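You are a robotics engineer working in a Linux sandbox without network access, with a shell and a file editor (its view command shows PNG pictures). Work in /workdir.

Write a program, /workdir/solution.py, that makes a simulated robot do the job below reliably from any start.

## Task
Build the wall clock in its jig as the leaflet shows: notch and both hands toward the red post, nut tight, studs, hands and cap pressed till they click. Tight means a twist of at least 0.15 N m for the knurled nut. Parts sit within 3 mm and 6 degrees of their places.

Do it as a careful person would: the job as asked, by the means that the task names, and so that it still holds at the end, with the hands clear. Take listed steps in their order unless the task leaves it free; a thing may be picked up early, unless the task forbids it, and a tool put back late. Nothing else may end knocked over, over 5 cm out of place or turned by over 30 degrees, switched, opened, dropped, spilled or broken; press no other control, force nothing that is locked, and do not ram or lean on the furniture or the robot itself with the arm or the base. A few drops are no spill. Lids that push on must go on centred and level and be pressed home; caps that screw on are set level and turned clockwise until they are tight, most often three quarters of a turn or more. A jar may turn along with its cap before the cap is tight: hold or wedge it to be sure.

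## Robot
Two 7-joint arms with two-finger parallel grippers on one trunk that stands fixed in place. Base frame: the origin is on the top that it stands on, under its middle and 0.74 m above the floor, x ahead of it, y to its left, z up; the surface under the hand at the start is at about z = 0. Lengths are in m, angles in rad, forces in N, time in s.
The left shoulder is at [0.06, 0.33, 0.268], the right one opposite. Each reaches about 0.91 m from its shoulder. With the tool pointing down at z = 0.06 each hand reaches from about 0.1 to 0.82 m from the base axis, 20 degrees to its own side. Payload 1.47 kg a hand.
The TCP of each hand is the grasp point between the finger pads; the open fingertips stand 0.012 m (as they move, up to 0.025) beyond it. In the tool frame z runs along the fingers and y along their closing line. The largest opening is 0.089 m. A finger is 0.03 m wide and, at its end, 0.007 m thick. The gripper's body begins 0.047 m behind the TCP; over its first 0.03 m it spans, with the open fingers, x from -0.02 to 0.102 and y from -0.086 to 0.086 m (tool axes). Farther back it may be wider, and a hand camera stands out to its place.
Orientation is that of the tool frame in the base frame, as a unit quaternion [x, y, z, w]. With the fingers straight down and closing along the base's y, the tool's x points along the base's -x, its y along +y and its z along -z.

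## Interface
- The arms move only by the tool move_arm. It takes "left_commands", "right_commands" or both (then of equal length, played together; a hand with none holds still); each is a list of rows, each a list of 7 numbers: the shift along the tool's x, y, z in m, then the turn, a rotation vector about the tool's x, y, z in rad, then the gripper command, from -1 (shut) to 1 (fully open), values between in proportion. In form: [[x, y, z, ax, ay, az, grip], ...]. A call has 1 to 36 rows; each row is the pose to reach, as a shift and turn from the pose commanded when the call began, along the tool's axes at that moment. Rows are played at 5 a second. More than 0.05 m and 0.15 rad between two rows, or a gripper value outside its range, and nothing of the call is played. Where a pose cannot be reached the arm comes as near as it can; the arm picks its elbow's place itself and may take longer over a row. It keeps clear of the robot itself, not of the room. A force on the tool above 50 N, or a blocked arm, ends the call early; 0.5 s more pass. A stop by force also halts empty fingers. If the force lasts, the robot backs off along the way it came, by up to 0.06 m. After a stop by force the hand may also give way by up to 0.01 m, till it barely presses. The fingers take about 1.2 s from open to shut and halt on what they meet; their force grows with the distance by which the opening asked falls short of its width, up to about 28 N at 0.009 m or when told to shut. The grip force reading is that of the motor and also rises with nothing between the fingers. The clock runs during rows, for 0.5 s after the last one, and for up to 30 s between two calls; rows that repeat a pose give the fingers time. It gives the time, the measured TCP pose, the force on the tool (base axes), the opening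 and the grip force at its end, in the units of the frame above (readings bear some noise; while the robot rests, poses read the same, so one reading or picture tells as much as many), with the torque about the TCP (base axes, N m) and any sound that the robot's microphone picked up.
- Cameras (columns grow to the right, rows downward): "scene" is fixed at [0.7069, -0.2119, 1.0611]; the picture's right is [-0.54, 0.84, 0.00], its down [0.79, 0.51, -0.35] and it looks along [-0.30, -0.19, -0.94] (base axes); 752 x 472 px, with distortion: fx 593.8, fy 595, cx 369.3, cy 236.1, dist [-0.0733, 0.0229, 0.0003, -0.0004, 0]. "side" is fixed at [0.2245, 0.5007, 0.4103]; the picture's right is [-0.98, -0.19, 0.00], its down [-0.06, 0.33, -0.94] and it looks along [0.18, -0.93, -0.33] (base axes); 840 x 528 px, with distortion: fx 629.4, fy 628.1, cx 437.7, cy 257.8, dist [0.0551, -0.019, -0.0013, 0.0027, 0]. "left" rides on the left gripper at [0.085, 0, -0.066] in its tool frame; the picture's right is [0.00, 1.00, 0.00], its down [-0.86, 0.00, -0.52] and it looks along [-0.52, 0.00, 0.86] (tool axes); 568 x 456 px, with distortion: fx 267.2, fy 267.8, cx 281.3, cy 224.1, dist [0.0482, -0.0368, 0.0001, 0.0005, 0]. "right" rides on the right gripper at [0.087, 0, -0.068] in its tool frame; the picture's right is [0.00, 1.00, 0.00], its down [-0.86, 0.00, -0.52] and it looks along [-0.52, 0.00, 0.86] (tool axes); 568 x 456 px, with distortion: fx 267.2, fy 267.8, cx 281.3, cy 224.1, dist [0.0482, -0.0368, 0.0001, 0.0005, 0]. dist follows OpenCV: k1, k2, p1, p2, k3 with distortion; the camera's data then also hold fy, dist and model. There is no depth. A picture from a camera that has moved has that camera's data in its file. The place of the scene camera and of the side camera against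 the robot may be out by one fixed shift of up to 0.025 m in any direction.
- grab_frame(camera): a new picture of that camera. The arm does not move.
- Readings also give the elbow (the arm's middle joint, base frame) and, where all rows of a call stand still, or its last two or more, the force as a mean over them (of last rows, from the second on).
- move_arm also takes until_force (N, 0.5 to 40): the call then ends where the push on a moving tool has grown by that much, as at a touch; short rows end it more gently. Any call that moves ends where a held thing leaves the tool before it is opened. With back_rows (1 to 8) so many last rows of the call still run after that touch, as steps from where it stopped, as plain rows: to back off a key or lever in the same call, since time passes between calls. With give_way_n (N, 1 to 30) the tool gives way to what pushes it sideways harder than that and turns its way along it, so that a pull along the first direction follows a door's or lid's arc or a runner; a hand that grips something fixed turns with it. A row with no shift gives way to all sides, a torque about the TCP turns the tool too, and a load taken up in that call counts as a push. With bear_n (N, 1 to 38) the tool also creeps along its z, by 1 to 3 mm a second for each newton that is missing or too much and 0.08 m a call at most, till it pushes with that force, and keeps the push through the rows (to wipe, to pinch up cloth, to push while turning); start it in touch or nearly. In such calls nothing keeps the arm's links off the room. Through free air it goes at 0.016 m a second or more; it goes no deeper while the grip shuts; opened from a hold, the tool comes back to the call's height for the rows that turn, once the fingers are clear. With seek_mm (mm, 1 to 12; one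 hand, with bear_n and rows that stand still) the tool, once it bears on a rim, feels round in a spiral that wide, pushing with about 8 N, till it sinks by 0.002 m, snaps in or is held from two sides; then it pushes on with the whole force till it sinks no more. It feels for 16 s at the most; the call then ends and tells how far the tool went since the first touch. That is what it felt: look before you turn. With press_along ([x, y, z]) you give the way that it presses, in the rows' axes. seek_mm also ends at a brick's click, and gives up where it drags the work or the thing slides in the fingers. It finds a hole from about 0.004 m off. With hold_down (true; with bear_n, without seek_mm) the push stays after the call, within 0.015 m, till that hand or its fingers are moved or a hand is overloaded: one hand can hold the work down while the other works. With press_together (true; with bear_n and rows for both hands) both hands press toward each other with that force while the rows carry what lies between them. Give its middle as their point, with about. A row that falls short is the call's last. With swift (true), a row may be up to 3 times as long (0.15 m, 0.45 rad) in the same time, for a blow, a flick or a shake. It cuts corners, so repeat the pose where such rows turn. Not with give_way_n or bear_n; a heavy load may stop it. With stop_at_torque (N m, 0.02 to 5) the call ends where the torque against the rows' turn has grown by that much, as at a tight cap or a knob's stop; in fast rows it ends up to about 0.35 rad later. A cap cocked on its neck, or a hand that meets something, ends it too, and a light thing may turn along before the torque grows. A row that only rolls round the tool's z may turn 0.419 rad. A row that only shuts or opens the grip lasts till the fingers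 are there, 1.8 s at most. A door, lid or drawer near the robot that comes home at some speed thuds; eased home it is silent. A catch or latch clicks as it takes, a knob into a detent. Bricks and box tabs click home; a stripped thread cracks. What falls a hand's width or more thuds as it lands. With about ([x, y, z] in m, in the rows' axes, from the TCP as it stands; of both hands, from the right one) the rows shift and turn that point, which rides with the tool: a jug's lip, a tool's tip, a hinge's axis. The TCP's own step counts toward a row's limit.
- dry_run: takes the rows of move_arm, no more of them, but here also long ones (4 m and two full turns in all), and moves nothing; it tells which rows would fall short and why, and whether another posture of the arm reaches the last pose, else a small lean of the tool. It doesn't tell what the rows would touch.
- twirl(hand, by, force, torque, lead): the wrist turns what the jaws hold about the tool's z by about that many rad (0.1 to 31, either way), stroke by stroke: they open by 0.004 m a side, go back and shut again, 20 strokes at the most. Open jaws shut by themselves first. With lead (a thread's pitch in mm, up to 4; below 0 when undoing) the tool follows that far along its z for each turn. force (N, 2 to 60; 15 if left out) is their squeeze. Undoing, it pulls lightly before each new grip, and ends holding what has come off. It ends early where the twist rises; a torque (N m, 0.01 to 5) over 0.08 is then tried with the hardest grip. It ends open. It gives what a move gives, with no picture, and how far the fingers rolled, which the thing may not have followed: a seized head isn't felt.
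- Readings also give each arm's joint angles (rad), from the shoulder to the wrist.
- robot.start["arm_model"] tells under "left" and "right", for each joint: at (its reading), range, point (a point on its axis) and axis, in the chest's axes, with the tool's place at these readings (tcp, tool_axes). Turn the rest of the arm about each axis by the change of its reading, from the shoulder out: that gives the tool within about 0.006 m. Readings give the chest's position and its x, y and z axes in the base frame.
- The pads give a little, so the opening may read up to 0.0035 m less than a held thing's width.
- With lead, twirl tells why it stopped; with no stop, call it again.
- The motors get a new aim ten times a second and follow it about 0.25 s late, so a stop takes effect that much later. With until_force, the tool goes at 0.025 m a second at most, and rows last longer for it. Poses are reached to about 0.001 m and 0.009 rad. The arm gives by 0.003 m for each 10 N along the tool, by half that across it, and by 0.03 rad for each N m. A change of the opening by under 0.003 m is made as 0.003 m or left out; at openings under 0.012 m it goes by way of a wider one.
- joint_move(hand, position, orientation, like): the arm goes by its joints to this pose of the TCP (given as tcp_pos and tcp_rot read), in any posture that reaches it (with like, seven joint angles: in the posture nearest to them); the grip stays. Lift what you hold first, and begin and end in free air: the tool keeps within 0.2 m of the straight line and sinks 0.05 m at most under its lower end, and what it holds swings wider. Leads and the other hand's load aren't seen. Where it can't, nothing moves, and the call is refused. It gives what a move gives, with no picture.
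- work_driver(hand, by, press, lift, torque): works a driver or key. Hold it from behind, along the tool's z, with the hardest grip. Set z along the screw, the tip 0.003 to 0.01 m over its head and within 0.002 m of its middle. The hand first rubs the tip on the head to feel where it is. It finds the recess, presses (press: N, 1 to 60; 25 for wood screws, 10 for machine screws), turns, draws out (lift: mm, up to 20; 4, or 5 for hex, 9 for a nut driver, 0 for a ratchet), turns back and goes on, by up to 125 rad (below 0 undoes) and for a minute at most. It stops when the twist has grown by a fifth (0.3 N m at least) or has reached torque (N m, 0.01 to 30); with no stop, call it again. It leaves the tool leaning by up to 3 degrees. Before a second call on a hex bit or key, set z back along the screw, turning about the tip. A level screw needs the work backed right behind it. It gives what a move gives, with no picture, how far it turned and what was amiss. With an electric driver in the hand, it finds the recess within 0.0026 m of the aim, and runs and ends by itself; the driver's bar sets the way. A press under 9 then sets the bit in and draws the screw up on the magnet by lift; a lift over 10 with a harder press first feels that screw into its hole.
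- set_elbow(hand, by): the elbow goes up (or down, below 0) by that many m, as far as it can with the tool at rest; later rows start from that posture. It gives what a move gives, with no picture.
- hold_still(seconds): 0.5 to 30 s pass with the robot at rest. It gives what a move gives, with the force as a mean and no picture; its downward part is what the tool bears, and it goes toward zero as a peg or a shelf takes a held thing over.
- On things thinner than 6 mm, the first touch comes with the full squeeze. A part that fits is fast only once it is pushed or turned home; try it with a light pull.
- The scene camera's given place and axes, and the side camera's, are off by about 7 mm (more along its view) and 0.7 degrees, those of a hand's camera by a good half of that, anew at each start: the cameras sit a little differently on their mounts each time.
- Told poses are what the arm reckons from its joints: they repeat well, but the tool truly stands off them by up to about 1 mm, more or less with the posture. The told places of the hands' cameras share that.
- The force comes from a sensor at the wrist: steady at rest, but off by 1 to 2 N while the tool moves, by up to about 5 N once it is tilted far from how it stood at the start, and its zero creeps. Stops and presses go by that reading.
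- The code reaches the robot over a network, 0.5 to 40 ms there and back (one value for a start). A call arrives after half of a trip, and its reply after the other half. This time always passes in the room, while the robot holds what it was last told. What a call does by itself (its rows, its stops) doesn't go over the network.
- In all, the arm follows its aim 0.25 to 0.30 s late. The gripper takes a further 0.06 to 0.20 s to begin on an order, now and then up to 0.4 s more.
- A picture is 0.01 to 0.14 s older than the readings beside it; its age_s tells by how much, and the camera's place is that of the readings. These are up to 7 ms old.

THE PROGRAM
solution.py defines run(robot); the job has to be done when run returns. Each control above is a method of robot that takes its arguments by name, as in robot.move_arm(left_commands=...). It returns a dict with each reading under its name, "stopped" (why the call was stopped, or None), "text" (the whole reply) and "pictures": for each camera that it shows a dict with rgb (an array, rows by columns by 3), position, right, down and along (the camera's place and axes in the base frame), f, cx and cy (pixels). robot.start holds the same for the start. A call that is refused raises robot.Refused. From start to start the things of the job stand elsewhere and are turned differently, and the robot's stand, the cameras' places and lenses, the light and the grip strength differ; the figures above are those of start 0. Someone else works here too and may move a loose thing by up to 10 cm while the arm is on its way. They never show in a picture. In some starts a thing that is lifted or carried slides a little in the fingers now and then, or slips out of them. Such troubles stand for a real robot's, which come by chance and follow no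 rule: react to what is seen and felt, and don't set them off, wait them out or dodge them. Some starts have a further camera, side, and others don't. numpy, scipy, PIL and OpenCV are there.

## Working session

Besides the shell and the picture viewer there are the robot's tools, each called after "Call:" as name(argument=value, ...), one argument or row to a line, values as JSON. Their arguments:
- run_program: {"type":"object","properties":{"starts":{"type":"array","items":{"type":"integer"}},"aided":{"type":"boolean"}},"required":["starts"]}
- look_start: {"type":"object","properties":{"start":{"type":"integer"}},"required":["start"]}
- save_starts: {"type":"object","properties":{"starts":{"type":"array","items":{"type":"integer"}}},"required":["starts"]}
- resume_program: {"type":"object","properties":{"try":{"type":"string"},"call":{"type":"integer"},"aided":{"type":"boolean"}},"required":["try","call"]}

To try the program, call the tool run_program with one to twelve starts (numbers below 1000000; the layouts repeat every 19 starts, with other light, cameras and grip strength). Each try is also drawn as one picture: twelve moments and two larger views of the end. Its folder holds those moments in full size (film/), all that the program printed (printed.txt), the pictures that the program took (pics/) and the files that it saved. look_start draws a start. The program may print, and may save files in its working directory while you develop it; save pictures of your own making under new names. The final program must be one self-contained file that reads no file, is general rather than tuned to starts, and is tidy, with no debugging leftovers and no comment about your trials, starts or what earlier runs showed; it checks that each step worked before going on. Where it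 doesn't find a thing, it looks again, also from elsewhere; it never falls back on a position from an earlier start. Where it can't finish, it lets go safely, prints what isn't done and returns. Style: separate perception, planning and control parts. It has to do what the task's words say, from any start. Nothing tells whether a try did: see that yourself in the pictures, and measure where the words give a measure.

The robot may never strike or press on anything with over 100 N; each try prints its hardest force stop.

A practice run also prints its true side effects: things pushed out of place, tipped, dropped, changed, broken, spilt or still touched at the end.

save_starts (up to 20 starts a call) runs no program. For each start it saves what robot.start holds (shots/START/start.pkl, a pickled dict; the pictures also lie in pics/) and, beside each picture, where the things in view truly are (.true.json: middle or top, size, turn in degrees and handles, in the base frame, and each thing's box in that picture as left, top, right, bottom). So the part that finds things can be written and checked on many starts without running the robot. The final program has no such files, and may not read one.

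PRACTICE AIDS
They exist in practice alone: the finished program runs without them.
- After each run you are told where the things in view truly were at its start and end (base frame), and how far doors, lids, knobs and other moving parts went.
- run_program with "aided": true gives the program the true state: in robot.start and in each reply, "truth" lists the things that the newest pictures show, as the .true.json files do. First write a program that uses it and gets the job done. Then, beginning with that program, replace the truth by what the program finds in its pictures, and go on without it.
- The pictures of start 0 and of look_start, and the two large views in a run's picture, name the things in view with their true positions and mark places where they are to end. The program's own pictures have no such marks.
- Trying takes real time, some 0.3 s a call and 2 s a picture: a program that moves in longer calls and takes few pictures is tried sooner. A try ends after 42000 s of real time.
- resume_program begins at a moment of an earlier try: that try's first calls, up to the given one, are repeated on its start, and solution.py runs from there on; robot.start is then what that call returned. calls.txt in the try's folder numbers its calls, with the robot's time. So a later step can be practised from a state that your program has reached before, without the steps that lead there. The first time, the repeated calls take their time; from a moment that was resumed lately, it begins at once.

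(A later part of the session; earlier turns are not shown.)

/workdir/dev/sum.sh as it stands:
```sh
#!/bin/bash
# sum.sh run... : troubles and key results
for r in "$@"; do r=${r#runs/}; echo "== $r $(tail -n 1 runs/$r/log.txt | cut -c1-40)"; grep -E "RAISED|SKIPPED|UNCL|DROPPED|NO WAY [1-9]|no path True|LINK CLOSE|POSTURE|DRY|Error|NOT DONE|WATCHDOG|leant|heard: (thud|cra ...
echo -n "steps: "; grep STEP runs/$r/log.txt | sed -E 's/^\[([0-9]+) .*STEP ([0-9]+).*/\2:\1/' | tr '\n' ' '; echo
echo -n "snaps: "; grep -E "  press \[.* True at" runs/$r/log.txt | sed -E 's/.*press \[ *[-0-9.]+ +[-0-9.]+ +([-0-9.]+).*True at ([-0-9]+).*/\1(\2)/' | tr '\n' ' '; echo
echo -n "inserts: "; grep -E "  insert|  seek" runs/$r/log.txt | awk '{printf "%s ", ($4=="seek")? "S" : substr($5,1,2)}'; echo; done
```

```bash
cd /workdir && for d in runs/*; do echo -n "${d#runs/}:$(ls $d | wc -l) "; done; echo; ls dev | tr '\n' ' '; ls src shots | tr '\n' ' '; ls shots/3 shots/3/pics
```

```text
002_start0:14 003_start0:26 004_start0:39 005_start0:5 007_start0:39 007_start13:50 008_start0:3 009_start0:28 010_start0:20 011_start0:10 012_start0:20 013_start0:15 014_start0:25 015_start0:30 016_start0:20 017_start0:21 018_start0:18 019_start0:3 020_start0:5 021_start17:18 021_start4:18 022_start1:20 022_start10:20 022_start13:17 022_start14:15 022_start15:15 022_start18:20 022_start2:23 022_start25:15 022_start7:18 022_start8:21 023_start0:132 023_start4:37 024_start0:5 025_start0:6 026_start0:5 027_start0:51 028_start0:30 029_start15:310 029_start17:457 029_start2:383 029_start3:468 029_start5:244 029_start7:569 030_start17:63 030_start3:64 031_start17:148 031_start3:141 032_start15:172 032_start2:177 033_start2:5 034_start19:139 034_start20:160 034_start23:161 034_start25:63 035_start24:143 035_start25:149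 035_start26:52 035_start27:146 035_start28:170 035_start29:213 036_start21:169 036_start22:141 036_start30:139 036_start31:170 036_start32:268 036_start33:147 036_start34:151 036_start35:148 036_start36:151 036_start37:155 036_start45:250 036_start48:163 037_start21:393 037_start29:524 037_start31:248 037_start32:170 037_start33:246 037_start37:49 037_start4:239 037_start45:178 038_start21:43 039_start31:197 039_start4:147 040_start26:160 040_start29:145 040_start32:146 040_start33:160 040_start37:154 040_start45:162 041_start1:0 041_start11:0 041_start2:0 041_start3:0 041_start5:0 041_start6:0 041_start8:0 041_start9:0 042_start38:0 042_start46:0 042_start47:0 042_start54:0 
B0.pkl aid.py aid2.py build.py cal.pkl cam.py dv.py e1.py e10.py e11.py e12.py e13.py e14.py e15.py e16.py e17.py e18.py e19.py e2.py e20.py e3.py e4.py e5.py e6.py e7.py e8.py e9.py ed.py fake.py lg.sh lib0.py mont.py mounts.pkl mounts2.pkl off.py p1.py p10.py p11.py p12.py p13.py p14.py p15.py p16.py p17.py p18.py p19.py p2.py p3.py p4.py p5.py p6.py p7.py p8.py p9.py pk.py r.py seg.sh sol.py strict.py sum.sh summ.py t1.py t10.py t11.py t12.py t13.py t14.py t15.py t16.py t17.py t18.py t19.py t2.py t20.py t21.py t22.py t23.py t24.py t25.py t26.py t27.py t3.py t30.py t31.py t32.py t33.py t34.py t35.py t4.py t40.py t41.py t42.py t43.py t44.py t45.py t46.py t47.py t48.py t49.py t5.py t50.py t51.py t52.py t53.py t54.py t55.py t6.py t7.py t8.py t9.py things.pkl truth.py shots: 0 1 10 1007 11 12 13 14 15 16 17 18 19 2 3 32 4 5 6 7 8 9  src: 00_head.py 10_models.py 20_perception.py 22_silhouettes.py 24_search.py 30_planning.py 32_bench.py 34_grasps.py 40_control.py 45_rig.py 47_scout.py 50_job.py 60_debug.py shots/3:
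pics
start.pkl

shots/3/pics:
000_left.json
000_left.png
000_left.true.json
000_right.json
000_right.png
000_right.true.json
000_scene.json
000_scene.png
000_scene.true.json
000_side.json
000_side.png
000_side.true.json
```

```bash
cd /workdir && ls -la src solution.py dev/build.py dev/sol.py; cp solution.py /tmp/sol_042.py; python3 dev/build.py; cmp solution.py /tmp/sol_042.py && echo SAME; for w in part_cue locate_seated shows_rubber gap_under beside_wrist seat_face withdraw odd_cue; do echo -n "$w:$(grep -c $w solution.py) "; done; cat dev/build.py
```

```text
-rw-r--r-- 1 agent agent    516 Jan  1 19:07 dev/build.py
-rw-r--r-- 1 agent agent 174856 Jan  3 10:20 dev/sol.py
-rw-r--r-- 1 agent agent 174856 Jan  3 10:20 solution.py

src:
total 208
drwxr-xr-x 2 agent agent  4096 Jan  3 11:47 .
drwxr-xr-x 9 agent agent  4096 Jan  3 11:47 ..
-rw-r--r-- 1 agent agent  6389 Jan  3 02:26 00_head.py
-rw-r--r-- 1 agent agent  9053 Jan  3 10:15 10_models.py
-rw-r--r-- 1 agent agent 18165 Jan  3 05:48 20_perception.py
-rw-r--r-- 1 agent agent 10829 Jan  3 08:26 22_silhouettes.py
-rw-r--r-- 1 agent agent 16750 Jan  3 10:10 24_search.py
-rw-r--r-- 1 agent agent 13247 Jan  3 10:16 30_planning.py
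-rw-r--r-- 1 agent agent 10587 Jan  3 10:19 32_bench.py
-rw-r--r-- 1 agent agent 13970 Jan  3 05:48 34_grasps.py
-rw-r--r-- 1 agent agent  9554 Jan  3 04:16 40_control.py
-rw-r--r-- 1 agent agent 13885 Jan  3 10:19 45_rig.py
-rw-r--r-- 1 agent agent 16880 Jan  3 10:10 47_scout.py
-rw-r--r-- 1 agent agent 31589 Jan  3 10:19 50_job.py
-rw-r--r-- 1 agent agent  3958 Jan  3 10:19 60_debug.py
SAME
part_cue:2 locate_seated:2 shows_rubber:2 gap_under:4 beside_wrist:5 seat_face:3 withdraw:3 odd_cue:0 import sys, glob, re
args=sys.argv[1:]
final='final' in args
extra=[a for a in args if a.endswith('.py')]
text=''.join(open(f).read() for f in sorted(glob.glob('/workdir/src/*.py')))
for e in extra: text+='\n'+open(e).read()
if final:
    text=''.join(l for l in text.splitlines(True) if '#DBG' not in l).rstrip()+'\n'
open('/workdir/solution.py' if 'lib' not in args else '/workdir/dev/sol.py','w').write(text)
if not extra and not final: open('/workdir/dev/sol.py','w').write(text)
compile(text,'solution','exec')
```

```bash
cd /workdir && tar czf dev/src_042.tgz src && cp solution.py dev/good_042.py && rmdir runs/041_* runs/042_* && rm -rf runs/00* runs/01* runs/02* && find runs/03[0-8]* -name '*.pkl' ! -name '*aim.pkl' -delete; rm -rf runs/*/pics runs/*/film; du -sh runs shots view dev
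```

```text
1.1G	runs
124M	shots
20M	view
924K	dev
```

Call:
run_program(
  starts=[54,39,41,43,53,55,44,40],
)

```text
start 54: the program ran to its end; ended at 1335 s after 843 calls; force stops 0; side effects: none; picture: runs/043_start54/film.png
truly, at the start (base frame, m): steel hanger middle [0.228, 0.187, 0.023], turned 139.0 degrees; rubber washer middle [0.348, 0.325, 0.024], turned -131.0 degrees; poured clock face middle [0.593, 0.708, 0.043], turned -114.0 degrees; brass washer middle [0.314, 0.286, 0.023], turned -131.0 degrees; knurled nut middle [0.384, 0.518, 0.005], turned -153.0 degrees; hour stud middle [0.395, 0.363, 0.006], turned 67.0 degrees; hour stud middle [0.405, 0.436, 0.006], turned 112.0 degrees; hour stud middle [0.237, 0.432, 0.006], turned -22.0 degrees; hour stud middle [0.429, 0.135, 0.006], turned 62.0 degrees; short hour hand middle [0.373, 0.268, 0.026], turned 139.0 degrees; long minute hand middle [0.295, 0.177, 0.026], turned 139.0 degrees; white cap middle [0.17, 0.365, 0.006], turned -127.0 degrees; clock movement middle [0.498, 0.463, 0.075], turned -135.0 degrees; parts board middle [0.286, 0.246, 0.011], turned -131.0 degrees
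truly, at the end (base frame, m): steel hanger middle [0.514, 0.449, 0.062], turned -135.0 degrees; rubber washer middle [0.498, 0.465, 0.064], turned -108.0 degrees; poured clock face middle [0.499, 0.464, 0.068], turned -135.0 degrees; brass washer middle [0.499, 0.464, 0.072], turned -99.0 degrees; knurled nut middle [0.498, 0.464, 0.078], turned 175.0 degrees; hour stud middle [0.442, 0.408, 0.074], turned -95.0 degrees; hour stud middle [0.555, 0.407, 0.074], turned 73.0 degrees; hour stud middle [0.442, 0.521, 0.074], turned -90.0 degrees; hour stud middle [0.555, 0.521, 0.074], turned -82.0 degrees; short hour hand middle [0.51, 0.452, 0.089], turned -135.0 degrees; long minute hand middle [0.516, 0.445, 0.096], turned -137.0 degrees; white cap middle [0.498, 0.464, 0.106], turned -105.0 degrees; clock movement middle [0.498, 0.464, 0.075], turned -135.0 degrees; drying stand middle [0.593, 0.708, 0.02], turned -114.0 degrees; parts board middle [0.281, 0.249, 0.011], turned -137.0 degrees; leaflet middle [0.759, 0.27, 0.133], turned -143.0 degrees

start 39: the program ran to its end; ended at 1400 s after 896 calls; force stops 0; side effects: none; picture: runs/043_start39/film.png
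truly, at the start (base frame, m): steel hanger middle [0.229, -0.164, 0.023], turned 42.0 degrees; rubber washer middle [0.352, -0.3, 0.024], turned 132.0 degrees; poured clock face middle [0.731, -0.55, 0.043], turned 132.0 degrees; brass washer middle [0.317, -0.261, 0.023], turned 132.0 degrees; knurled nut middle [0.403, -0.488, 0.005], turned -80.0 degrees; hour stud middle [0.566, -0.3, 0.006], turned -127.0 degrees; hour stud middle [0.283, -0.004, 0.006], turned 178.0 degrees; hour stud middle [0.381, -0.38, 0.006], turned 47.0 degrees; hour stud middle [0.291, -0.107, 0.008], turned 39.0 degrees; short hour hand middle [0.292, -0.318, 0.026], turned 42.0 degrees; long minute hand middle [0.211, -0.229, 0.026], turned 42.0 degrees; white cap middle [0.56, -0.501, 0.006], turned -92.0 degrees; clock movement middle [0.499, -0.392, 0.075], turned 135.0 degrees; leaflet middle [0.332, -0.659, 0.133], turned 137.0 degrees; parts board middle [0.281, -0.229, 0.011], turned 132.0 degrees
truly, at the end (base frame, m): steel hanger middle [0.483, -0.408, 0.062], turned 135.0 degrees; rubber washer middle [0.499, -0.392, 0.064], turned 112.0 degrees; poured clock face middle [0.499, -0.392, 0.068], turned 135.0 degrees; brass washer middle [0.498, -0.392, 0.072], turned 103.0 degrees; knurled nut middle [0.499, -0.393, 0.078], turned -70.0 degrees; hour stud middle [0.443, -0.449, 0.074], turned 114.0 degrees; hour stud middle [0.556, -0.449, 0.074], turned 89.0 degrees; hour stud middle [0.443, -0.336, 0.074], turned 63.0 degrees; hour stud middle [0.556, -0.336, 0.074], turned 82.0 degrees; short hour hand middle [0.487, -0.405, 0.089], turned 135.0 degrees; long minute hand middle [0.48, -0.412, 0.096], turned 135.0 degrees; white cap middle [0.499, -0.393, 0.106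], turned -106.0 degrees; clock movement middle [0.499, -0.393, 0.075], turned 135.0 degrees; leaflet middle [0.332, -0.659, 0.133], turned 137.0 degrees; parts board middle [0.277, -0.233, 0.011], turned 139.0 degrees; drying stand middle [0.731, -0.55, 0.02], turned 132.0 degrees

start 41: the program ran to its end; ended at 1319 s after 838 calls; force stops 0; side effects: none; picture: runs/043_start41/film.png
truly, at the start (base frame, m): steel hanger middle [0.217, 0.189, 0.023], turned 135.0 degrees; rubber washer middle [0.346, 0.318, 0.024], turned -135.0 degrees; poured clock face middle [0.686, 0.567, 0.043], turned -132.0 degrees; brass washer middle [0.31, 0.282, 0.023], turned -135.0 degrees; knurled nut middle [0.377, 0.059, 0.005], turned -84.0 degrees; hour stud middle [0.351, 0.484, 0.006], turned 160.0 degrees; hour stud middle [0.294, 0.098, 0.006], turned 28.0 degrees; hour stud middle [0.163, 0.356, 0.006], turned -148.0 degrees; hour stud middle [0.34, 0.421, 0.006], turned -33.0 degrees; short hour hand middle [0.368, 0.259, 0.026], turned 135.0 degrees; long minute hand middle [0.283, 0.174, 0.026], turned 135.0 degrees; white cap middle [0.437, 0.222, 0.006], turned 162.0 degrees; clock movement middle [0.463, 0.428, 0.075], turned -135.0 degrees; parts board middle [0.279, 0.244, 0.011], turned -135.0 degrees; leaflet middle [0.674, 0.19, 0.133], turned -145.0 degrees
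truly, at the end (base frame, m): steel hanger middle [0.478, 0.413, 0.062], turned -135.0 degrees; rubber washer middle [0.463, 0.428, 0.064], turned -135.0 degrees; poured clock face middle [0.463, 0.428, 0.068], turned -135.0 degrees; knurled nut middle [0.463, 0.428, 0.078], turned -55.0 degrees; hour stud middle [0.406, 0.484, 0.074], turned 92.0 degrees; hour stud middle [0.519, 0.484, 0.074], turned 116.0 degrees; hour stud middle [0.406, 0.371, 0.074], turned 135.0 degrees; hour stud middle [0.519, 0.371, 0.074], turned 76.0 degrees; short hour hand middle [0.474, 0.416, 0.089], turned -135.0 degrees; long minute hand middle [0.481, 0.409, 0.096], turned -136.0 degrees; white cap middle [0.463, 0.428, 0.106], turned 176.0 degrees; clock movement middle [0.463, 0.428, 0.075], turned -135.0 degrees; parts board middle [0.279, 0.244, 0.011], turned -135.0 degrees; drying stand middle [0.686, 0.567, 0.02], turned -132.0 degrees; leaflet middle [0.674, 0.19, 0.133], turned -145.0 degrees

start 43: the program ran to its end; ended at 1233 s after 782 calls; force stops 0; side effects: none; picture: runs/043_start43/film.png
truly, at the start (base frame, m): steel hanger middle [0.338, -0.178, 0.023], turned 42.0 degrees; rubber washer middle [0.461, -0.314, 0.024], turned 132.0 degrees; poured clock face middle [0.716, -0.539, 0.043], turned 171.0 degrees; brass washer middle [0.426, -0.276, 0.023], turned 132.0 degrees; knurled nut middle [0.589, -0.248, 0.005], turned 95.0 degrees; hour stud middle [0.581, -0.336, 0.006], turned 40.0 degrees; hour stud middle [0.423, -0.032, 0.006], turned -125.0 degrees; hour stud middle [0.292, -0.32, 0.006], turned 85.0 degrees; hour stud middle [0.215, -0.295, 0.006], turned 170.0 degrees; short hour hand middle [0.401, -0.333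, 0.026], turned 42.0 degrees; long minute hand middle [0.32, -0.243, 0.026], turned 42.0 degrees; white cap middle [0.322, -0.447, 0.006], turned 115.0 degrees; leaflet middle [0.258, -0.564, 0.133], turned 135.0 degrees; parts board middle [0.39, -0.243, 0.011], turned 132.0 degrees; clock movement middle [0.534, -0.428, 0.075], turned 135.0 degrees
truly, at the end (base frame, m): steel hanger middle [0.519, -0.442, 0.062], turned 136.0 degrees; rubber washer middle [0.534, -0.427, 0.064], turned 106.0 degrees; poured clock face middle [0.534, -0.428, 0.068], turned 135.0 degrees; brass washer middle [0.534, -0.427, 0.072], turned 99.0 degrees; knurled nut middle [0.534, -0.427, 0.078], turned 90.0 degrees; hour stud middle [0.477, -0.484, 0.074], turned 61.0 degrees; hour stud middle [0.59, -0.484, 0.074], turned 107.0 degrees; hour stud middle [0.59, -0.371, 0.074], turned 96.0 degrees; hour stud middle [0.477, -0.371, 0.074], turned 112.0 degrees; short hour hand middle [0.522, -0.439, 0.089], turned 135.0 degrees; long minute hand middle [0.515, -0.446, 0.096], turned 135.0 degrees; white cap middle [0.534, -0.427, 0.106], turned 130.0 degrees; clock movement middle [0.534, -0.427, 0.075], turned 135.0 degrees; parts board middle [0.388, -0.245, 0.011], turned 135.0 degrees; leaflet middle [0.258, -0.564, 0.133], turned 135.0 degrees; drying stand middle [0.716, -0.539, 0.02], turned 171.0 degrees

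start 53: the program ran to its end; ended at 1472 s after 951 calls; force stops 0; side effects: none; picture: runs/043_start53/film.png
truly, at the start (base frame, m): steel hanger middle [0.237, -0.195, 0.023], turned 38.0 degrees; rubber washer middle [0.349, -0.339, 0.024], turned 128.0 degrees; poured clock face middle [0.673, -0.604, 0.043], turned 100.0 degrees; brass washer middle [0.317, -0.298, 0.023], turned 128.0 degrees; knurled nut middle [0.182, -0.339, 0.005], turned -138.0 degrees; hour stud middle [0.432, -0.343, 0.006], turned 112.0 degrees; hour stud middle [0.473, -0.53, 0.006], turned -35.0 degrees; hour stud middle [0.466, -0.08, 0.006], turned 55.0 degrees; hour stud middle [0.527, -0.224, 0.006], turned -79.0 degrees; short hour hand middle [0.288, -0.354, 0.026], turned 38.0 degrees; long minute hand middle [0.214, -0.259, 0.026], turned 38.0 degrees; white cap middle [0.289, -0.276, 0.02], turned 179.0 degrees; clock movement middle [0.463, -0.428, 0.075], turned 135.0 degrees; leaflet middle [0.374, -0.705, 0.133], turned 128.0 degrees; parts board middle [0.284, -0.264, 0.011], turned 128.0 degrees
truly, at the end (base frame, m): steel hanger middle [0.449, -0.442, 0.062], turned 136.0 degrees; rubber washer middle [0.463, -0.427, 0.064], turned 107.0 degrees; poured clock face middle [0.464, -0.427, 0.068], turned 135.0 degrees; brass washer middle [0.464, -0.427, 0.072], turned 101.0 degrees; knurled nut middle [0.463, -0.427, 0.078], turned -145.0 degrees; hour stud middle [0.52, -0.484, 0.074], turned 89.0 degrees; hour stud middle [0.407, -0.371, 0.074], turned 71.0 degrees; hour stud middle [0.407, -0.484, 0.074], turned 75.0 degrees; hour stud middle [0.52, -0.37, 0.074], turned 44.0 degrees; short hour hand middle [0.452,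 -0.439, 0.089], turned 135.0 degrees; long minute hand middle [0.445, -0.446, 0.096], turned 135.0 degrees; white cap middle [0.463, -0.427, 0.106], turned 120.0 degrees; clock movement middle [0.463, -0.427, 0.075], turned 135.0 degrees; parts board middle [0.282, -0.266, 0.011], turned 131.0 degrees; leaflet middle [0.374, -0.705, 0.133], turned 128.0 degrees; drying stand middle [0.673, -0.604, 0.02], turned 100.0 degrees

start 55: the program ran to its end; ended at 1428 s after 895 calls; force stops 0; side effects: none; picture: runs/043_start55/film.png
truly, at the start (base frame, m): steel hanger middle [0.189, -0.146, 0.023], turned 45.0 degrees; rubber washer middle [0.318, -0.276, 0.024], turned 135.0 degrees; poured clock face middle [0.645, -0.452, 0.043], turned 171.0 degrees; brass washer middle [0.281, -0.239, 0.023], turned 135.0 degrees; knurled nut middle [0.218, -0.308, 0.012], turned -19.0 degrees; hour stud middle [0.524, -0.327, 0.006], turned -161.0 degrees; hour stud middle [0.382, -0.458, 0.016], turned 86.0 degrees; hour stud middle [0.113, -0.25, 0.006], turned 24.0 degrees; hour stud middle [0.472, -0.128, 0.006], turned 107.0 degrees; short hour hand middle [0.259, -0.297, 0.026], turned 45.0 degrees; long minute hand middle [0.174, -0.212, 0.026], turned 45.0 degrees; white cap middle [0.364, -0.029, 0.006], turned 36.0 degrees; clock movement middle [0.428, -0.392, 0.075], turned 135.0 degrees; leaflet middle [0.22, -0.601, 0.133], turned 133.0 degrees; parts board middle [0.244, -0.209, 0.011], turned 135.0 degrees; drying stand middle [0.645, -0.452, 0.02], turned 171.0 degrees
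truly, at the end (base frame, m): steel hanger middle [0.413, -0.407, 0.062], turned 135.0 degrees; rubber washer middle [0.428, -0.393, 0.064], turned 111.0 degrees; poured clock face middle [0.428, -0.393, 0.068], turned 135.0 degrees; brass washer middle [0.428, -0.393, 0.072], turned -17.0 degrees; knurled nut middle [0.427, -0.392, 0.078], turned -3.0 degrees; hour stud middle [0.484, -0.449, 0.074], turned 59.0 degrees; hour stud middle [0.371, -0.336, 0.074], turned 87.0 degrees; hour stud middle [0.484, -0.336, 0.074], turned 88.0 degrees; hour stud middle [0.371, -0.449, 0.074], turned 75.0 degrees; short hour hand middle [0.416, -0.404, 0.089], turned 135.0 degrees; long minute hand middle [0.409, -0.411, 0.096], turned 135.0 degrees; white cap middle [0.427, -0.392, 0.106], turned -9.0 degrees; clock movement middle [0.427, -0.392, 0.075], turned 135.0 degrees; leaflet middle [0.22, -0.601, 0.133], turned 133.0 degrees; parts board middle [0.244, -0.209, 0.011], turned 135.0 degrees; drying stand middle [0.645, -0.452, 0.02], turned 171.0 degrees

start 44: the program ran to its end; ended at 1243 s after 772 calls; force stops 0; side effects: none; picture: runs/043_start44/film.png
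truly, at the start (base frame, m): steel hanger middle [0.263, 0.256, 0.023], turned 135.0 degrees; rubber washer middle [0.392, 0.386, 0.024], turned -135.0 degrees; poured clock face middle [0.692, 0.645, 0.043], turned -164.0 degrees; brass washer middle [0.355, 0.349, 0.023], turned -135.0 degrees; knurled nut middle [0.38, 0.611, 0.005], turned -144.0 degrees; hour stud middle [0.5, 0.283, 0.006], turned 110.0 degrees; hour stud middle [0.156, 0.504, 0.006], turned 134.0 degrees; hour stud middle [0.24, 0.451, 0.006], turned -35.0 degrees; hour stud middle [0.352, 0.043, 0.006], turned 66.0 degrees; short hour hand middle [0.414, 0.327, 0.026], turned 135.0 degrees; long minute hand middle [0.33, 0.242, 0.026], turned 135.0 degrees; white cap middle [0.173, 0.462, 0.006], turned 51.0 degrees; clock movement middle [0.498, 0.463, 0.075], turned -135.0 degrees; parts board middle [0.325, 0.311, 0.011], turned -135.0 degrees
truly, at the end (base frame, m): steel hanger middle [0.513, 0.447, 0.062], turned -136.0 degrees; rubber washer middle [0.498, 0.463, 0.064], turned -141.0 degrees; poured clock face middle [0.499, 0.463, 0.068], turned -135.0 degrees; brass washer middle [0.499, 0.463, 0.072], turned -137.0 degrees; knurled nut middle [0.498, 0.463, 0.078], turned -179.0 degrees; hour stud middle [0.443, 0.52, 0.074], turned -86.0 degrees; hour stud middle [0.442, 0.407, 0.074], turned -93.0 degrees; hour stud middle [0.556, 0.519, 0.074], turned 121.0 degrees; hour stud middle [0.555, 0.406, 0.074], turned -88.0 degrees; short hour hand middle [0.51, 0.451, 0.089], turned -136.0 degrees; long minute hand middle [0.517, 0.444, 0.096], turned -136.0 degrees; white cap middle [0.498, 0.463, 0.106], turned -18.0 degrees; clock movement middle [0.498, 0.463, 0.075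], turned -135.0 degrees; parts board middle [0.325, 0.311, 0.011], turned -135.0 degrees; drying stand middle [0.692, 0.645, 0.02], turned -164.0 degrees; leaflet middle [0.728, 0.239, 0.133], turned -131.0 degrees

start 40: the program ran to its end; ended at 1518 s after 954 calls; force stops 0; side effects: none; picture: runs/043_start40/film.png
truly, at the start (base frame, m): steel hanger middle [0.134, 0.032, 0.023], turned 132.0 degrees; rubber washer middle [0.269, 0.155, 0.024], turned -138.0 degrees; poured clock face middle [0.401, 0.435, 0.043], turned -130.0 degrees; brass washer middle [0.231, 0.12, 0.023], turned -138.0 degrees; knurled nut middle [0.258, 0.331, 0.005], turned -144.0 degrees; hour stud middle [0.424, 0.337, 0.006], turned 133.0 degrees; hour stud middle [0.366, 0.06, 0.006], turned 159.0 degrees; hour stud middle [0.184, -0.103, 0.006], turned 81.0 degrees; hour stud middle [0.177, 0.287, 0.006], turned 67.0 degrees; short hour hand middle [0.288, 0.096, 0.026], turned 132.0 degrees; long minute hand middle [0.199, 0.015, 0.026], turned 132.0 degrees; white cap middle [0.458, 0.296, 0.006], turned 39.0 degrees; drying stand middle [0.401, 0.435, 0.02], turned -130.0 degrees; clock movement middle [0.357, 0.251, 0.075], turned -135.0 degrees; leaflet middle [0.567, 0.049, 0.133], turned -136.0 degrees; parts board middle [0.199, 0.084, 0.011], turned -138.0 degrees
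truly, at the end (base frame, m): steel hanger middle [0.372, 0.236, 0.062], turned -135.0 degrees; rubber washer middle [0.357, 0.251, 0.064], turned -122.0 degrees; poured clock face middle [0.356, 0.251, 0.068], turned -135.0 degrees; brass washer middle [0.356, 0.251, 0.072], turned -106.0 degrees; knurled nut middle [0.356, 0.251, 0.078], turned -170.0 degrees; hour stud middle [0.3, 0.194, 0.074], turned -163.0 degrees; hour stud middle [0.299, 0.307, 0.074], turned 55.0 degrees; hour stud middle [0.412, 0.308, 0.074], turned -96.0 degrees; hour stud middle [0.413, 0.195, 0.074], turned -123.0 degrees; short hour hand middle [0.368, 0.24, 0.089], turned -135.0 degrees; long minute hand middle [0.375, 0.233, 0.096], turned -135.0 degrees; white cap middle [0.356, 0.251, 0.106], turned 24.0 degrees; clock movement middle [0.356, 0.251, 0.075], turned -135.0 degrees; drying stand middle [0.401, 0.435, 0.02], turned -130.0 degrees; parts board middle [0.199, 0.084, 0.011], turned -138.0 degrees; leaflet middle [0.567, 0.049, 0.133], turned -136.0 degrees
```

```bash
cd /workdir; W=170 bash dev/sum.sh runs/043_*; cat runs/043_*/printed.txt
```

```text
== 043_start39 [895 1400 2469] END
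463 POSTURE differs 0.389 [0.593 0. 0.389 2.487 0.171 0.737 0.857]
466 POSTURE differs 0.388 [ 0.586 -0.002 0.393 2.475 0. 0.805 -0.005]
753 RAISED the hour hand has moved
steps: 0:0 1:58 2:154 3:160 4:197 5:229 6:260 7:291 8:349 9:376 10:461 11:545 12:635 13:727 14:796 15:848 
snaps: 32.2(12) 18.2(-6) 32.8(7) 24.6(-2) 13.3(-7) 21.8(-0) 13.5(-5) 
inserts: ha ru cl br nu st S st S st S st S st S st S st S ho mi S ca S 
== 043_start40 [953 1518 2703] END
130 RAISED the fingers cannot get at a stud
138 RAISED the fingers cannot get at a stud
145 RAISED the fingers cannot get at a stud
152 RAISED the fingers cannot get at a stud
159 RAISED the fingers cannot get at a stud
167 RAISED the fingers cannot get at a stud
223 RAISED the rubber washer slipped out of the fingers
224 DROPPED rubber washer at [ 5.73 -130.19 57.79]
399 NO WAY 36 0
402 NO WAY 18 0
689 NO WAY 12 0
823 RAISED the hour hand has moved
steps: 0:0 1:52 2:168 3:174 4:204 5:281 6:313 7:343 8:372 9:399 10:523 11:607 12:685 13:782 14:865 15:902 
snaps: 37.9(5) 33.5(8) 28.(-8) 23.4(14) 22.2(-2) 15.1(-0) 11.9(4) 
inserts: ha ru S cl br nu S st S st S st S st S st S st S st S ho S mi ca 
== 043_start41 [837 1319 2511] END
71 POSTURE differs 0.305 [ 0.361 0.033 0.305 2.011 -0.009 1.283 0.023]
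527 NO WAY 35 0
531 NO WAY 18 0
787 POSTURE differs 0.254 [ 0.019 0. 0.258 2.478 -0.049 0.799 -0.211]
790 POSTURE differs 0.253 [ 0.03 -0.003 0.257 2.489 0.136 0.757 0.644]
steps: 0:0 1:92 2:156 3:162 4:197 5:232 6:263 7:298 8:329 9:356 10:442 11:527 12:646 13:711 14:751 15:786 
snaps: 25.2(14) 37.2(3) 25.3(11) 38.8(-6) 21.2(-2) 13.6(-2) 23.5(-0) 
inserts: ha ru cl br nu st S st S st S st S st S st S st S ho S mi ca 
== 043_start43 [781 1233 2202] END
steps: 0:0 1:49 2:112 3:118 4:147 5:180 6:213 7:246 8:276 9:303 10:389 11:475 12:588 13:652 14:690 15:731 
snaps: 23.8(12) 14.1(-24) 37.9(9) 24.5(-3) 15.(-1) 14.6(-1) 21.4(-3) 
inserts: ha ru cl br nu st S st S st S st S st S st S st S ho mi S ca S 
== 043_start44 [771 1243 2398] END
steps: 0:0 1:48 2:67 3:73 4:109 5:143 6:175 7:203 8:232 9:259 10:349 11:445 12:533 13:610 14:648 15:688 
snaps: 36.2(5) 36.8(-3) 26.7(-14) 32.8(-8) 13.1(0) 21.3(0) 17.6(0) 
inserts: ha ru S cl br nu st S st S st S st S st S st S st S ho mi ca S 
== 043_start53 [950 1472 2594] END
129 RAISED the stud turned in the fingers
328 NO WAY 36 0
331 NO WAY 18 0
438 RAISED the stud slipped out of the fingers
439 DROPPED stud at [-220.32 -65.85 40.66]
563 RAISED the stud has moved
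steps: 0:0 1:56 2:198 3:204 4:239 5:269 6:300 7:328 8:389 9:416 10:548 11:651 12:733 13:814 14:862 15:901 
snaps: 32.4(9) 35.1(-8) 33.1(11) 24.3(-8) 24.2(0) 20.7(-1) 24.9(-1) 
inserts: ha ru cl br nu st S st S st S st S st S st S st S ho mi ca 
== 043_start54 [842 1335 2520] END
680 RAISED the hour hand has moved
762 NO WAY 36 0
765 NO WAY 18 0
steps: 0:0 1:48 2:140 3:146 4:182 5:217 6:247 7:275 8:306 9:333 10:419 11:501 12:592 13:656 14:716 15:762 
snaps: 28.9(11) 22.3(8) 30.9(-9) 33.5(-22) 15.(-6) 34.2(0) 12.7(-1) 
inserts: ha ru cl br S nu st S st S st S st S st S st S st S ho S mi S ca S 
== 043_start55 [894 1428 2607] END
63 NO WAY 13 0
617 NO WAY 36 0
621 NO WAY 18 0
steps: 0:0 1:53 2:119 3:125 4:163 5:196 6:229 7:266 8:336 9:363 10:450 11:535 12:617 13:714 14:764 15:845 
snaps: 37.1(7) 30.7(-9) 24.4(13) 35.1(-7) 17.3(-0) 24.8(0) 13.4(-0) 
inserts: ha ru S cl br nu st S st S st S st S st S st S st S ho S mi ca S 
```

```bash
cd /workdir; for s in 39 54 43 53 40; do echo "== $s"; grep -E "\] (part|board|pinch) |STEP (2|5|6|9|13) " runs/043_start$s/log.txt | sed -E 's/ +/ /g; s/([0-9]\.[0-9]{2})[0-9]+/\1/g' | cut -c1-110; done
```

```text
== 39
[58 79 83] board [ 38.32 -269.57 0. ] -2.74 0.79
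[66 112 159] pinch 239.99 -1 [0.12 0.12 0.13 0.14 inf]
[154 239 280] STEP 2 measuring the shaft
[170 258 294] part hanger [-0.06 0.2 0.66] -0.04 0.92 lean 0.0 cost 3.25e-08 0.04
[205 301 336] part rubber washer [-0.46 0.55 1.36] -1.83e-12 0.78 lean 0.0 cost 2.12e-08 0.04
[229 332 371] STEP 5 the clock face
[235 342 382] pinch 239.99 1 [0.10 0.11 0.12 0.13 inf]
[260 380 423] STEP 6 the brass washer
[268 389 431] part brass washer [-0.29 0.08 0.85] 1.61e-13 0.89 lean 0.0 cost 3.66e-08 0.02
[376 693 1013] STEP 9 hour stud 1
[727 1188 2139] STEP 13 the hour hand
[736 1200 2150] part hour hand [-1.74 -1.11 1.03] 0.10 0.29 lean 0.0 cost 3.25e-08 0.07
[753 1224 2175] board [ 44.48 -269.5 0. ] 3.57 0.90
[763 1239 2190] part hour hand [ 0.12 -0.26 1.49] 0.32 0.96 lean 0.0 cost 9.30e-09 0.13
[806 1290 2267] part minute hand [-0.14 0.02 0.84] 0.31 0.96 lean 8.53e-07 cost 9.30e-09 0.09
== 54
[48 73 64] board [ 3.22 -304.37 0. ] 3.93 0.84
[56 103 148] pinch 175.0 -1 [0.11 0.11 0.11 0.11 0.11 ]
[140 225 268] STEP 2 measuring the shaft
[155 243 280] part hanger [ 0.2 -0.6 0.69] 0.11 0.91 lean 0.0 cost 1.62e-08 0.03
[190 285 319] part rubber washer [0.24 0.25 1.58] 1.96e-13 0.87 lean 0.0 cost 4.46e-08 0.03
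[217 317 355] STEP 5 the clock face
[223 326 367] pinch 170.0 1 [0.08 0.08 0.08 0.09 0.09]
[247 366 405] STEP 6 the brass washer
[255 375 414] part brass washer [-0.02 0.02 0.67] -2.36e-14 0.95 lean 0.0 cost 5.06e-08 0.03
[333 631 932] STEP 9 hour stud 1
[656 1095 2121] STEP 13 the hour hand
[665 1106 2132] part hour hand [3. 2.08 0.61] -2.21 0.45 lean 0.0 cost 1.62e-08 0.02
[680 1125 2154] board [ -1.72 -305.39 0. ] -1.58 0.90
[688 1134 2162] part hour hand [-0.02 -0.47 0.3 ] -0.02 0.97 lean 0.0 cost 6.25e-09 0.12
[724 1180 2245] part minute hand [-0.24 -0.72 0.61] 0.08 0.96 lean 0.0 cost 6.25e-09 0.04
== 43
[49 70 62] board [ -28.97 -232.19 0. ] -3.01 0.79
[56 99 140] pinch 205.0 1 [2.11 2.12 2.13 inf]
[112 178 222] STEP 2 measuring the shaft
[126 193 234] part hanger [-0.1 0.47 0.87] -0.05 0.92 lean 0.0 cost 2.70e-08 0.08
[155 231 272] part rubber washer [-0.06 0.31 1.4 ] 2.87e-14 0.90 lean 0.0 cost 7.21e-08 0.03
[180 261 307] STEP 5 the clock face
[186 270 316] pinch 205.0 1 [0.11 0.12 0.13 inf]
[213 310 347] STEP 6 the brass washer
[221 319 354] part brass washer [0.44 0.04 1.16] -3.00e-13 0.91 lean 0.0 cost 8.41e-08 0.02
[303 585 847] STEP 9 hour stud 1
[652 1076 1932] STEP 13 the hour hand
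[661 1085 1942] part hour hand [-1.46 -1.5 1.1 ] 3.06 0.95 lean 0.0 cost 2.70e-08 0.07
[698 1129 2014] part minute hand [-2.34 4.37 0.87] 3.02 0.94 lean 0.0 cost 2.70e-08 0.04
== 53
[56 76 71] board [ 10.68 -242.97 0. ] -7.02 0.79
[77 131 180] pinch 210.00 -1 [0.11 0.11 0.12 0.13 0.13]
[198 320 357] STEP 2 measuring the shaft
[213 338 370] part hanger [-0.12 0.24 0.82] -0.05 0.86 lean 0.0 cost 3.81e-08 0.04
[247 381 413] part rubber washer [-0.04 0.02 0.82] -1.12e-13 0.66 lean 0.0 cost 2.56e-08 0.03
[269 407 450] STEP 5 the clock face
[275 416 461] pinch 210.00 1 [0.11 0.12 0.13 0.15 0.15 ]
[300 456 510] STEP 6 the brass washer
[308 465 521] part brass washer [0.12 0.24 1. ] 1.18e-13 0.84 lean 0.0 cost 4.46e-08 0.01
[416 776 1090] STEP 9 hour stud 1
[814 1308 2326] STEP 13 the hour hand
[824 1321 2338] part hour hand [-1.86 -1.22 1.27] 2.84 0.89 lean 11.45 cost 0.98 0.05
[870 1374 2433] part minute hand [-3.02 3.64 0.26] 2.55 0.94 lean 34.37 cost 1.70 0.10
== 40
[52 77 77] board [ 5.92 -230.33 0. ] -2.52 0.86
[59 115 190] pinch 165.0 1 [0.15 0.15 0.15 0.16 0.16]
[168 268 341] STEP 2 measuring the shaft
[182 284 353] part hanger [ 0.47 -0.33 0.09] 0.06 0.86 lean 0.0 cost 2.51e-08 0.09
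[212 323 390] part rubber washer [-0.22 0.33 1.08] 1.74e-13 0.81 lean 0.0 cost 2.27e-09 0.04
[258 386 443] part rubber washer [-0.37 0.01 0.22] 7.44e-13 0.63 lean 8.53e-07 cost 0.19 0.05
[281 413 493] STEP 5 the clock face
[287 424 509] pinch 165.0 -1 [0.11 0.11 0.11 0.19 0.20]
[313 464 562] STEP 6 the brass washer
[321 476 576] part brass washer [-0.05 0.24 0.99] -1.71e-13 0.96 lean 0.0 cost 2.27e-09 0.03
[399 740 1101] STEP 9 hour stud 1
[782 1308 2378] STEP 13 the hour hand
[791 1318 2391] part hour hand [-1.23 3.66 -0.4 ] -6.58 0.22 lean 0.0 cost 2.51e-08 0.03
[806 1335 2415] board [ 5.97 -230.07 0. ] -2.53 0.87
[832 1368 2454] part hour hand [-0.18 -0.06 1. ] -0.06 0.96 lean 1.90e-06 cost 2.97e-15 0.08
[873 1424 2563] part minute hand [-0.07 -0.23 1.64] -0.12 0.91 lean 0.0 cost 4.24e-09 0.04
```

```bash
cd /workdir && for r in runs/034_start20 runs/035_start24 runs/036_start3[45] runs/039* runs/040*; do echo -n "${r#runs/} "; grep -E "\] part hour" $r/log.txt | head -1 | sed -E 's/ +/ /g; s/([0-9]\.[0-9]{2})[0-9]+/\1/g' | cut -c1-80; done; cat dev/seg.sh; W=150 bash dev/seg.sh 043_start54 333 385 all
```

```text
034_start20 [778 1154 1491] part hour hand [-0.28 -0.07 0.81] -0.07 0.93 lean 11.45
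035_start24 [664 1012 1585] part hour hand [0.01 0.05 0.87] -0.30 0.84 lean 0.0
036_start34 [744 1159 1750] part hour hand [0.17 0.08 1.62] -0.02 0.93 lean 11.45
036_start35 [673 1008 1581] part hour hand [-0.8 -0.36 0.83] -0.11 0.93 lean 0.0
039_start31 [677 1148 1546] part hour hand [-2.18 -1.97 1.4 ] 3.54 0.94 lean 0.0 cost 1.20e-
039_start4 [742 1234 1582] part hour hand [0.37 0.69 0.47] -0.31 0.88 lean 0.0 cost 1.85e-0
040_start26 [719 1157 1604] part hour hand [-0.29 1.8 1.15] -3.03 0.92 lean 0.0 cost 2.09e-0
040_start29 [708 1167 1468] part hour hand [-0.51 0.12 1. ] -0.03 0.93 lean 0.0 cost 3.32e-0
040_start32 [739 1224 1517] part hour hand [-0.8 0.52 0.94] 0.00 0.96 lean 0.0 cost 4.61e-08
040_start33 [761 1216 1610] part hour hand [0.06 0.19 0.85] 0.05 0.91 lean 0.0 cost 1.00e-08
040_start37 [682 1094 1430] part hour hand [ 0.16 -0.05 0.65] -0.13 0.95 lean 0.0 cost 8.90e
040_start45 [768 1263 1630] part hour hand [-4.73 3.68 0.49] -2.04 0.27 lean 0.0 cost 2.52e-
#!/bin/bash
# seg.sh run from to [all]: log lines between call numbers
awk -v a=$2 -v b=$3 '{n=substr($1,2)+0} n>=a && n<=b' runs/$1/log.txt | { if [ -z "$4" ]; then grep -v -E '^\[[0-9 ]+\]     (move_arm|joint_move|hold_still)|  press \[|survey 0'; else cat; fi; } | sed -E 's/^\[([0-9]+) [0-9]+ [0-9]+\] */\1 /; s/ +/ /g; s/([0-9]\.[0-9]{3})[0-9]+/\1/g; s/; the commanded pose.*//; s/the force on the tool changed by as much as was asked/touch/; s/minus expected: //' | cut -c1-${W:-170}
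333 dial [ 0.08 0.75 72.27] [ 0.038 -0.02 -0.350] 0.860
333 STEP 9 hour stud 1
334 joint_move p [300.9 632. 84.5] F [-0.3 0.3 0.6] w 34.4 
335 hold_still {'seconds': 0.5} p [301. 631.9 84.5] F [-0.2 0.3 0.3] w 34.4 
337 joint_move p [278.9 619.5 84.3] F [-0.5 0.1 0.7] w 34.4 
338 hold_still {'seconds': 0.5} p [278.4 619.1 84.2] F [-0.6 0.2 0.6] w 34.4 
339 inspect stud 2 [0.83 1.29 0.62] [ 0.464 0.885 -0.019] 0.047
340 move_arm p [278.4 619.1 84.2] F [-0.6 0.2 0.5] w 22.4 
341 joint_move p [283.9 572.3 81.2] F [-0.6 0.2 0.4] w 22.4 
343 hold_still {'seconds': 0.5} p [283.9 572.4 81.2] F [-0.6 0.2 0.4] w 22.4 
345 move_arm {'until_force': 6} p [307. 617.4 50.8] F [-0.5 0. -0.2] w 22.4 
346 hold_still {'seconds': 0.5} p [307.3 617.1 50.8] F [-0.4 0. 0. ] w 22.4 
347 relocate [ 0.07 -0.37 0.27] [-0.057 -0.028 -2.671] 0.021
348 move_arm p [307.7 615.5 41.3] F [-0.4 0. 0.1] w 22.4 
349 move_arm p [307.7 615.6 41.1] F [-0.5 0. 0.1] w 22.4 
350 move_arm {'until_force': 2.5} p [308. 616.2 25.2] OFF [ 0.22 0.13 -4.12] 0.003 F [-1. -0.5 0.9] w 22.4 stopped in row 10 (left hand): touch
350 take: touched True short -0.88
351 move_arm p [307.8 616.2 26.1] F [-0.8 0. 0. ] w 22.4 
352 move_arm p [307.8 616.2 26. ] F [-0.8 0. 0.1] w 11.6 
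353 hold_still {'seconds': 0.5} p [307.8 616.2 26. ] F [-0.8 0.1 0.1] w 11.6 
353 held [-16.81 0.08 19.73] 11.6
354 move_arm p [307.8 615.9 61.3] F [-0.6 0. -0.3] w 11.6 
355 move_arm p [308. 615.7 85. ] F [-0.6 0.3 -0.2] w 11.6 
356 hold_still {'seconds': 0.5} p [308. 615.7 84.7] F [-0.5 0.4 -0.2] w 11.6 
358 joint_move p [425.6 568.3 110.6] F [-2.8 -2.1 -1.2] w 11.6 
359 joint_move p [425.7 568.2 110.1] F [-3.7 -2.5 -1.3] w 11.6 
361 hold_still {'seconds': 0.5} p [425.9 568.4 110.4] F [-3.6 -2.4 -1.3] w 11.6 
362 dial [-1.09 0.11 70.62] [-0.010 0.078 -0.363] 0.984
363 move_arm p [436.2 540.4 105. ] F [-3.7 -2. -1.4] w 11.6 
364 move_arm p [435.6 541. 95.9] F [-3.4 -2.2 -1.1] w 11.6 
365 move_arm p [435.2 540. 95.8] F [-3.4 -2.3 -1.2] w 11.6 
366 move_arm p [435.3 540.5 95.8] F [-3.5 -2.2 -1.2] w 11.6 
367 move_arm {'until_force': 2.5} p [435.6 540.4 88.1] OFF [ 2.74 -0.37 0.47] 0.003 F [-3.2 -2.2 0. ] w 11.6 stopped in row 11 (left hand): touch
367 insert stud offset [-0.12 -0.07] 0.12 stop 71.79 True
368 move_arm {'bear_n': 5, 'seek_mm': 3, 'press_along': [-0.999, -1.022e-09, -0.022]} p [433.6 540.7 87.6] OFF [-0.49 1.41 -0.57] 0.067 F [-3.2 -2. 2.
368 seek [0.45 0.09] 71.56
369 move_arm p [433.7 540.6 87.6] F [-3.3 -2. -1.6] w 19.2 
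370 move_arm p [432.8 541.2 114.8] OFF [-2.77 0.54 -0.89] 0.003 F [-3.2 -2.2 -1.5] w 19.2 
371 joint_move p [432. 541.2 215.4] F [-3.1 -2. -1.6] w 19.2 
372 joint_move p [413.6 501.3 168.6] F [-2.3 -1.9 -0.3] w 19.2 
373 joint_move p [413.2 526.3 174.2] F [-1.4 -0.9 0.5] w 19.2 
374 joint_move p [458.7 548.3 248.5] F [-0.3 0.4 -0.2] w 19.2 
375 joint_move p [458.8 547.6 147.9] F [-0.3 0.5 -0.3] w 19.2 
376 hold_still {'seconds': 0.5} p [459.1 547.6 148.4] F [-0.1 0.6 -0.1] w 19.2 
377 stud 2 [-0.65 1.13 0.44] 0.066
378 move_arm p [459.1 547.6 148.4] F [-0.1 0.7 -0.2] w 24.4 
379 joint_move p [443.5 520.8 140.6] F [-0.3 0.3 -0.1] w 24.4 
381 hold_still {'seconds': 0.5} p [443.9 521.5 140.6] F [-0.3 0.3 -0.1] w 24.4 
383 move_arm p [443.1 521.2 115. ] F [-0.5 0.2 0.1] w 24.4 
384 move_arm {'until_force': 4} p [443. 521.2 99.8] F [-0.4 0.1 0. ] w 24.4 
384 take: touched False short -0.28
385 move_arm p [443. 521.2 99.7] F [-0.4 0.1 0.1] w 11.6 
```

```bash
cd /workdir && grep -n "def find_board" -A22 src/24_search.py; grep -n "def fit_outline" -A32 src/20_perception.py; grep -n "def board_outline" -A10 src/*.py; cat dev/dv.py | head -30
```

```text
106:def find_board(views, jig, low, high, solids, parts, before=None):
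107-    """The pose of the board on which these parts lie, and the share of its edges that was found."""
108-    marks = BOARD_MARKS + [SLOT_MARKS[part] for part in parts if part in SLOT_MARKS]
109-    turns = np.radians(np.arange(0, 360, 3)) if before is None else yaw_of(inverse(jig) @ before) + np.radians(np.arange(-45, 46, 2))
110-    guesses = [pose for _, pose in search(views, marks, low, high, turns, jig, count=2)]
111-    if before is not None:  # the few parts that are left tell less about it
112-        guesses += [before] + [shifted(pose, offset) for pose in guesses for offset in ring(0.007, 0, 4)]
113-    return best_fit(views, board_outline(), guesses, (0.01, 0.01, 1e-6, 1e-6, 1e-6, 0.1), solids)
114-
115-
116-def find_face(views, jig, low, high, solids):
117-    guesses = [shifted(pose, (STAND_TOP + FACE_THICKNESS) * Z) for _, pose in search(views, FACE_MARKS, low, high, [0.0], jig)]
118-    disc, _ = best_fit(views, disc_outline(), guesses, (0.01, 0.01, 0.001, 1e-6, 1e-6, 1e-6), solids)
119-    return fit_face(views, turn_to_notch(views, disc, solids), solids)
120-
121-
122-def turn_to_notch(views, face, solids):
123-    """The pose of a face turned so that its x points to the notch."""
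124-    turns = np.radians(np.arange(0, 360, 0.5))
125-    rim = np.stack([np.cos(turns), np.sin(turns), 0 * turns], 1)
126-    marks = np.zeros((2, len(turns)))
127-    for view in views:
128-        spots = [place(face, radius * rim) for radius in (0.0975, 0.08 - 0.0044, 0.08 + 0.0044, 0.08)]
228:def fit_outline(views, outline, guess, solids=(), spreads=(0.004, 0.004, 0.001, 0.001, 0.001, 0.05), reach=0, filter=None,
229-                reaches=(4, 2.5, 1.5), margin=0.002):
230-    """The pose near the guess at which an outline fits the views, and the share of its edges that was found."""
231-    edge_sets = [Edges(view, outline, guess, solids, filter and filter(view), margin) for view in views]
232-    edge_sets = [edges for edges in edge_sets if len(edges.points) >= 8]
233-    if not edge_sets:
234-        return guess, 0.0
235-    shifts = [edges.best_shift(guess, reach)[0] for edges in edge_sets] if reach else None
236-    change = refine(edge_sets, lambda p, index: (guess @ make_pose(p[:3], p[3:]), None), spreads, reaches, shifts)
237-    pose = guess @ make_pose(change[:3], change[3:])
238-    _LOG['edges'] = (edge_sets, pose)  #DBG
239-    return pose, float(np.average([edges.support(pose) for edges in edge_sets], weights=[len(e.points) for e in edge_sets]))
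240-
241-
242-def jig_outline():
243-    outline = Outline(0.004).rectangle(PLATE_LOW, PLATE_HIGH, PLATE_HIGH[2])
244-    for half in (HOUSING_HALF, POCKET_HALF):
245-        outline.rectangle((-half, -half), (half, half), HOUSING_TOP)
246-    for post in POSTS:
247-        outline.circle(post, POST_RADIUS, POST_TOP).column(post, POST_RADIUS, 0.02, POST_TOP - 0.002)
248-    return outline.column(RED_POST, RED_POST_RADIUS, 0.015, RED_POST_TOP - 0.002)
249-
250-
251-def board_outline():
252-    outline = Outline(0.004).rectangle(np.negative(BOARD_HALF), BOARD_HALF, BOARD_TOP)
253-    for hole in BOARD_HOLES:
254-        outline.circle(hole, 0.0028, BOARD_TOP)
255-    for (x, y), half in RIDGES:
256-        for side, end in itertools.product((-1, 1), repeat=2):
257-            outline.line((x + end * 0.011, y + side * half, RIDGE_TOP), (x + end * 0.018, y + side * half, RIDGE_TOP))
258-    return outline
259-
260-
src/20_perception.py:251:def board_outline():
src/20_perception.py-252-    outline = Outline(0.004).rectangle(np.negative(BOARD_HALF), BOARD_HALF, BOARD_TOP)
src/20_perception.py-253-    for hole in BOARD_HOLES:
src/20_perception.py-254-        outline.circle(hole, 0.0028, BOARD_TOP)
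src/20_perception.py-255-    for (x, y), half in RIDGES:
src/20_perception.py-256-        for side, end in itertools.product((-1, 1), repeat=2):
src/20_perception.py-257-            outline.line((x + end * 0.011, y + side * half, RIDGE_TOP), (x + end * 0.018, y + side * half, RIDGE_TOP))
src/20_perception.py-258-    return outline
src/20_perception.py-259-
src/20_perception.py-260-
src/20_perception.py-261-def disc_outline():
import sys, glob; sys.path.insert(0,'/workdir/dev')
import sol; from sol import *; import truth as tr
sol.log=log=lambda *a: None
def load(f,mount=np.eye(4)):
    d=pickle.load(open(f,'rb')); v=View(d['pic'],mount,d.get('tool'),d.get('w',0.089)); v.d=d; v.name=f.split('/')[-1][:-4]; return v
def views(run,pat,mount=np.eye(4)): return [load(f,mount) for f in sorted(glob.glob(f'/workdir/runs/{run}/*_{pat}.pkl'))]
def tjig(s):
    o,a=tr.jig(s); return flat_pose(o[0],o[1],a)
def draw(e,pose,camera=None,sc=3,pad=15,maxs=560):
    px=e.view.project(place(pose,e.points),camera); lo=np.maximum(px.min(0)-pad,0).astype(int); hi=np.minimum(px.max(0)+pad,e.view.size).astype(int)
    sc=min(sc,maxs/(hi-lo).max())
    im=(255*(e.view.image[lo[1]:hi[1],lo[0]:hi[0],::-1]/255)**0.75).astype(np.uint8); im=cv2.resize(im,None,fx=sc,fy=sc,interpolation=cv2.INTER_CUBIC)
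    er=e.errors(pose,camera)
    for p,x,w in zip(px,er,e.weights):
        cv2.circle(im,tuple((((p-lo+.5)*sc-.5)*8).astype(int).tolist()),8,(0,255,0) if abs(x)<.8 and w>.2 else (255,0,255),-1,cv2.LINE_AA,3)
    return im
def mont(ims,cols,out='m'):
    h=max(i.shape[0] for i in ims); w=max(i.shape[1] for i in ims)
    ims=[cv2.copyMakeBorder(i,0,h-i.shape[0],0,w-i.shape[1],cv2.BORDER_CONSTANT) for i in ims]
    while len(ims)%cols: ims.append(np.zeros_like(ims[0]))
    cv2.imwrite('/workdir/view/'+out+'.png',np.vstack([np.hstack(ims[i:i+cols]) for i in range(0,len(ims),cols)]))
def rect(v,T,xr,yr,res,grid=0.01,gain=1.0):
    xs=np.arange(xr[0],xr[1],res); ys=np.arange(yr[1],yr[0],-res)
    P=place(T,np.stack([*np.meshgrid(xs,ys),np.zeros((len(ys),len(xs)))],-1))
    im=np.mean([cv2.remap(w.image[:,:,::-1].copy(),w.project(P).astype(np.float32),None,cv2.INTER_CUBIC) for w in (v if isinstance(v,list) else [v])],0)
    im=(255*np.clip(im/255.*gain,0,1)**0.7).astype(np.uint8); ov=im.copy()
    for g in np.arange(np.ceil(xr[0]/grid),xr[1]/grid):
        c=int(round((g*grid-xr[0])/res)); cv2.line(ov,(c,0),(c,len(ys)),(255,255,0),1)
        if g%2==0: [cv2.putText(i,'%d'%round(g*grid*1e3),(c+1,10),0,0.35,(0,0,255),1) for i in (im,ov)]
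    for g in np.arange(np.ceil(yr[0]/grid),yr[1]/grid):
```

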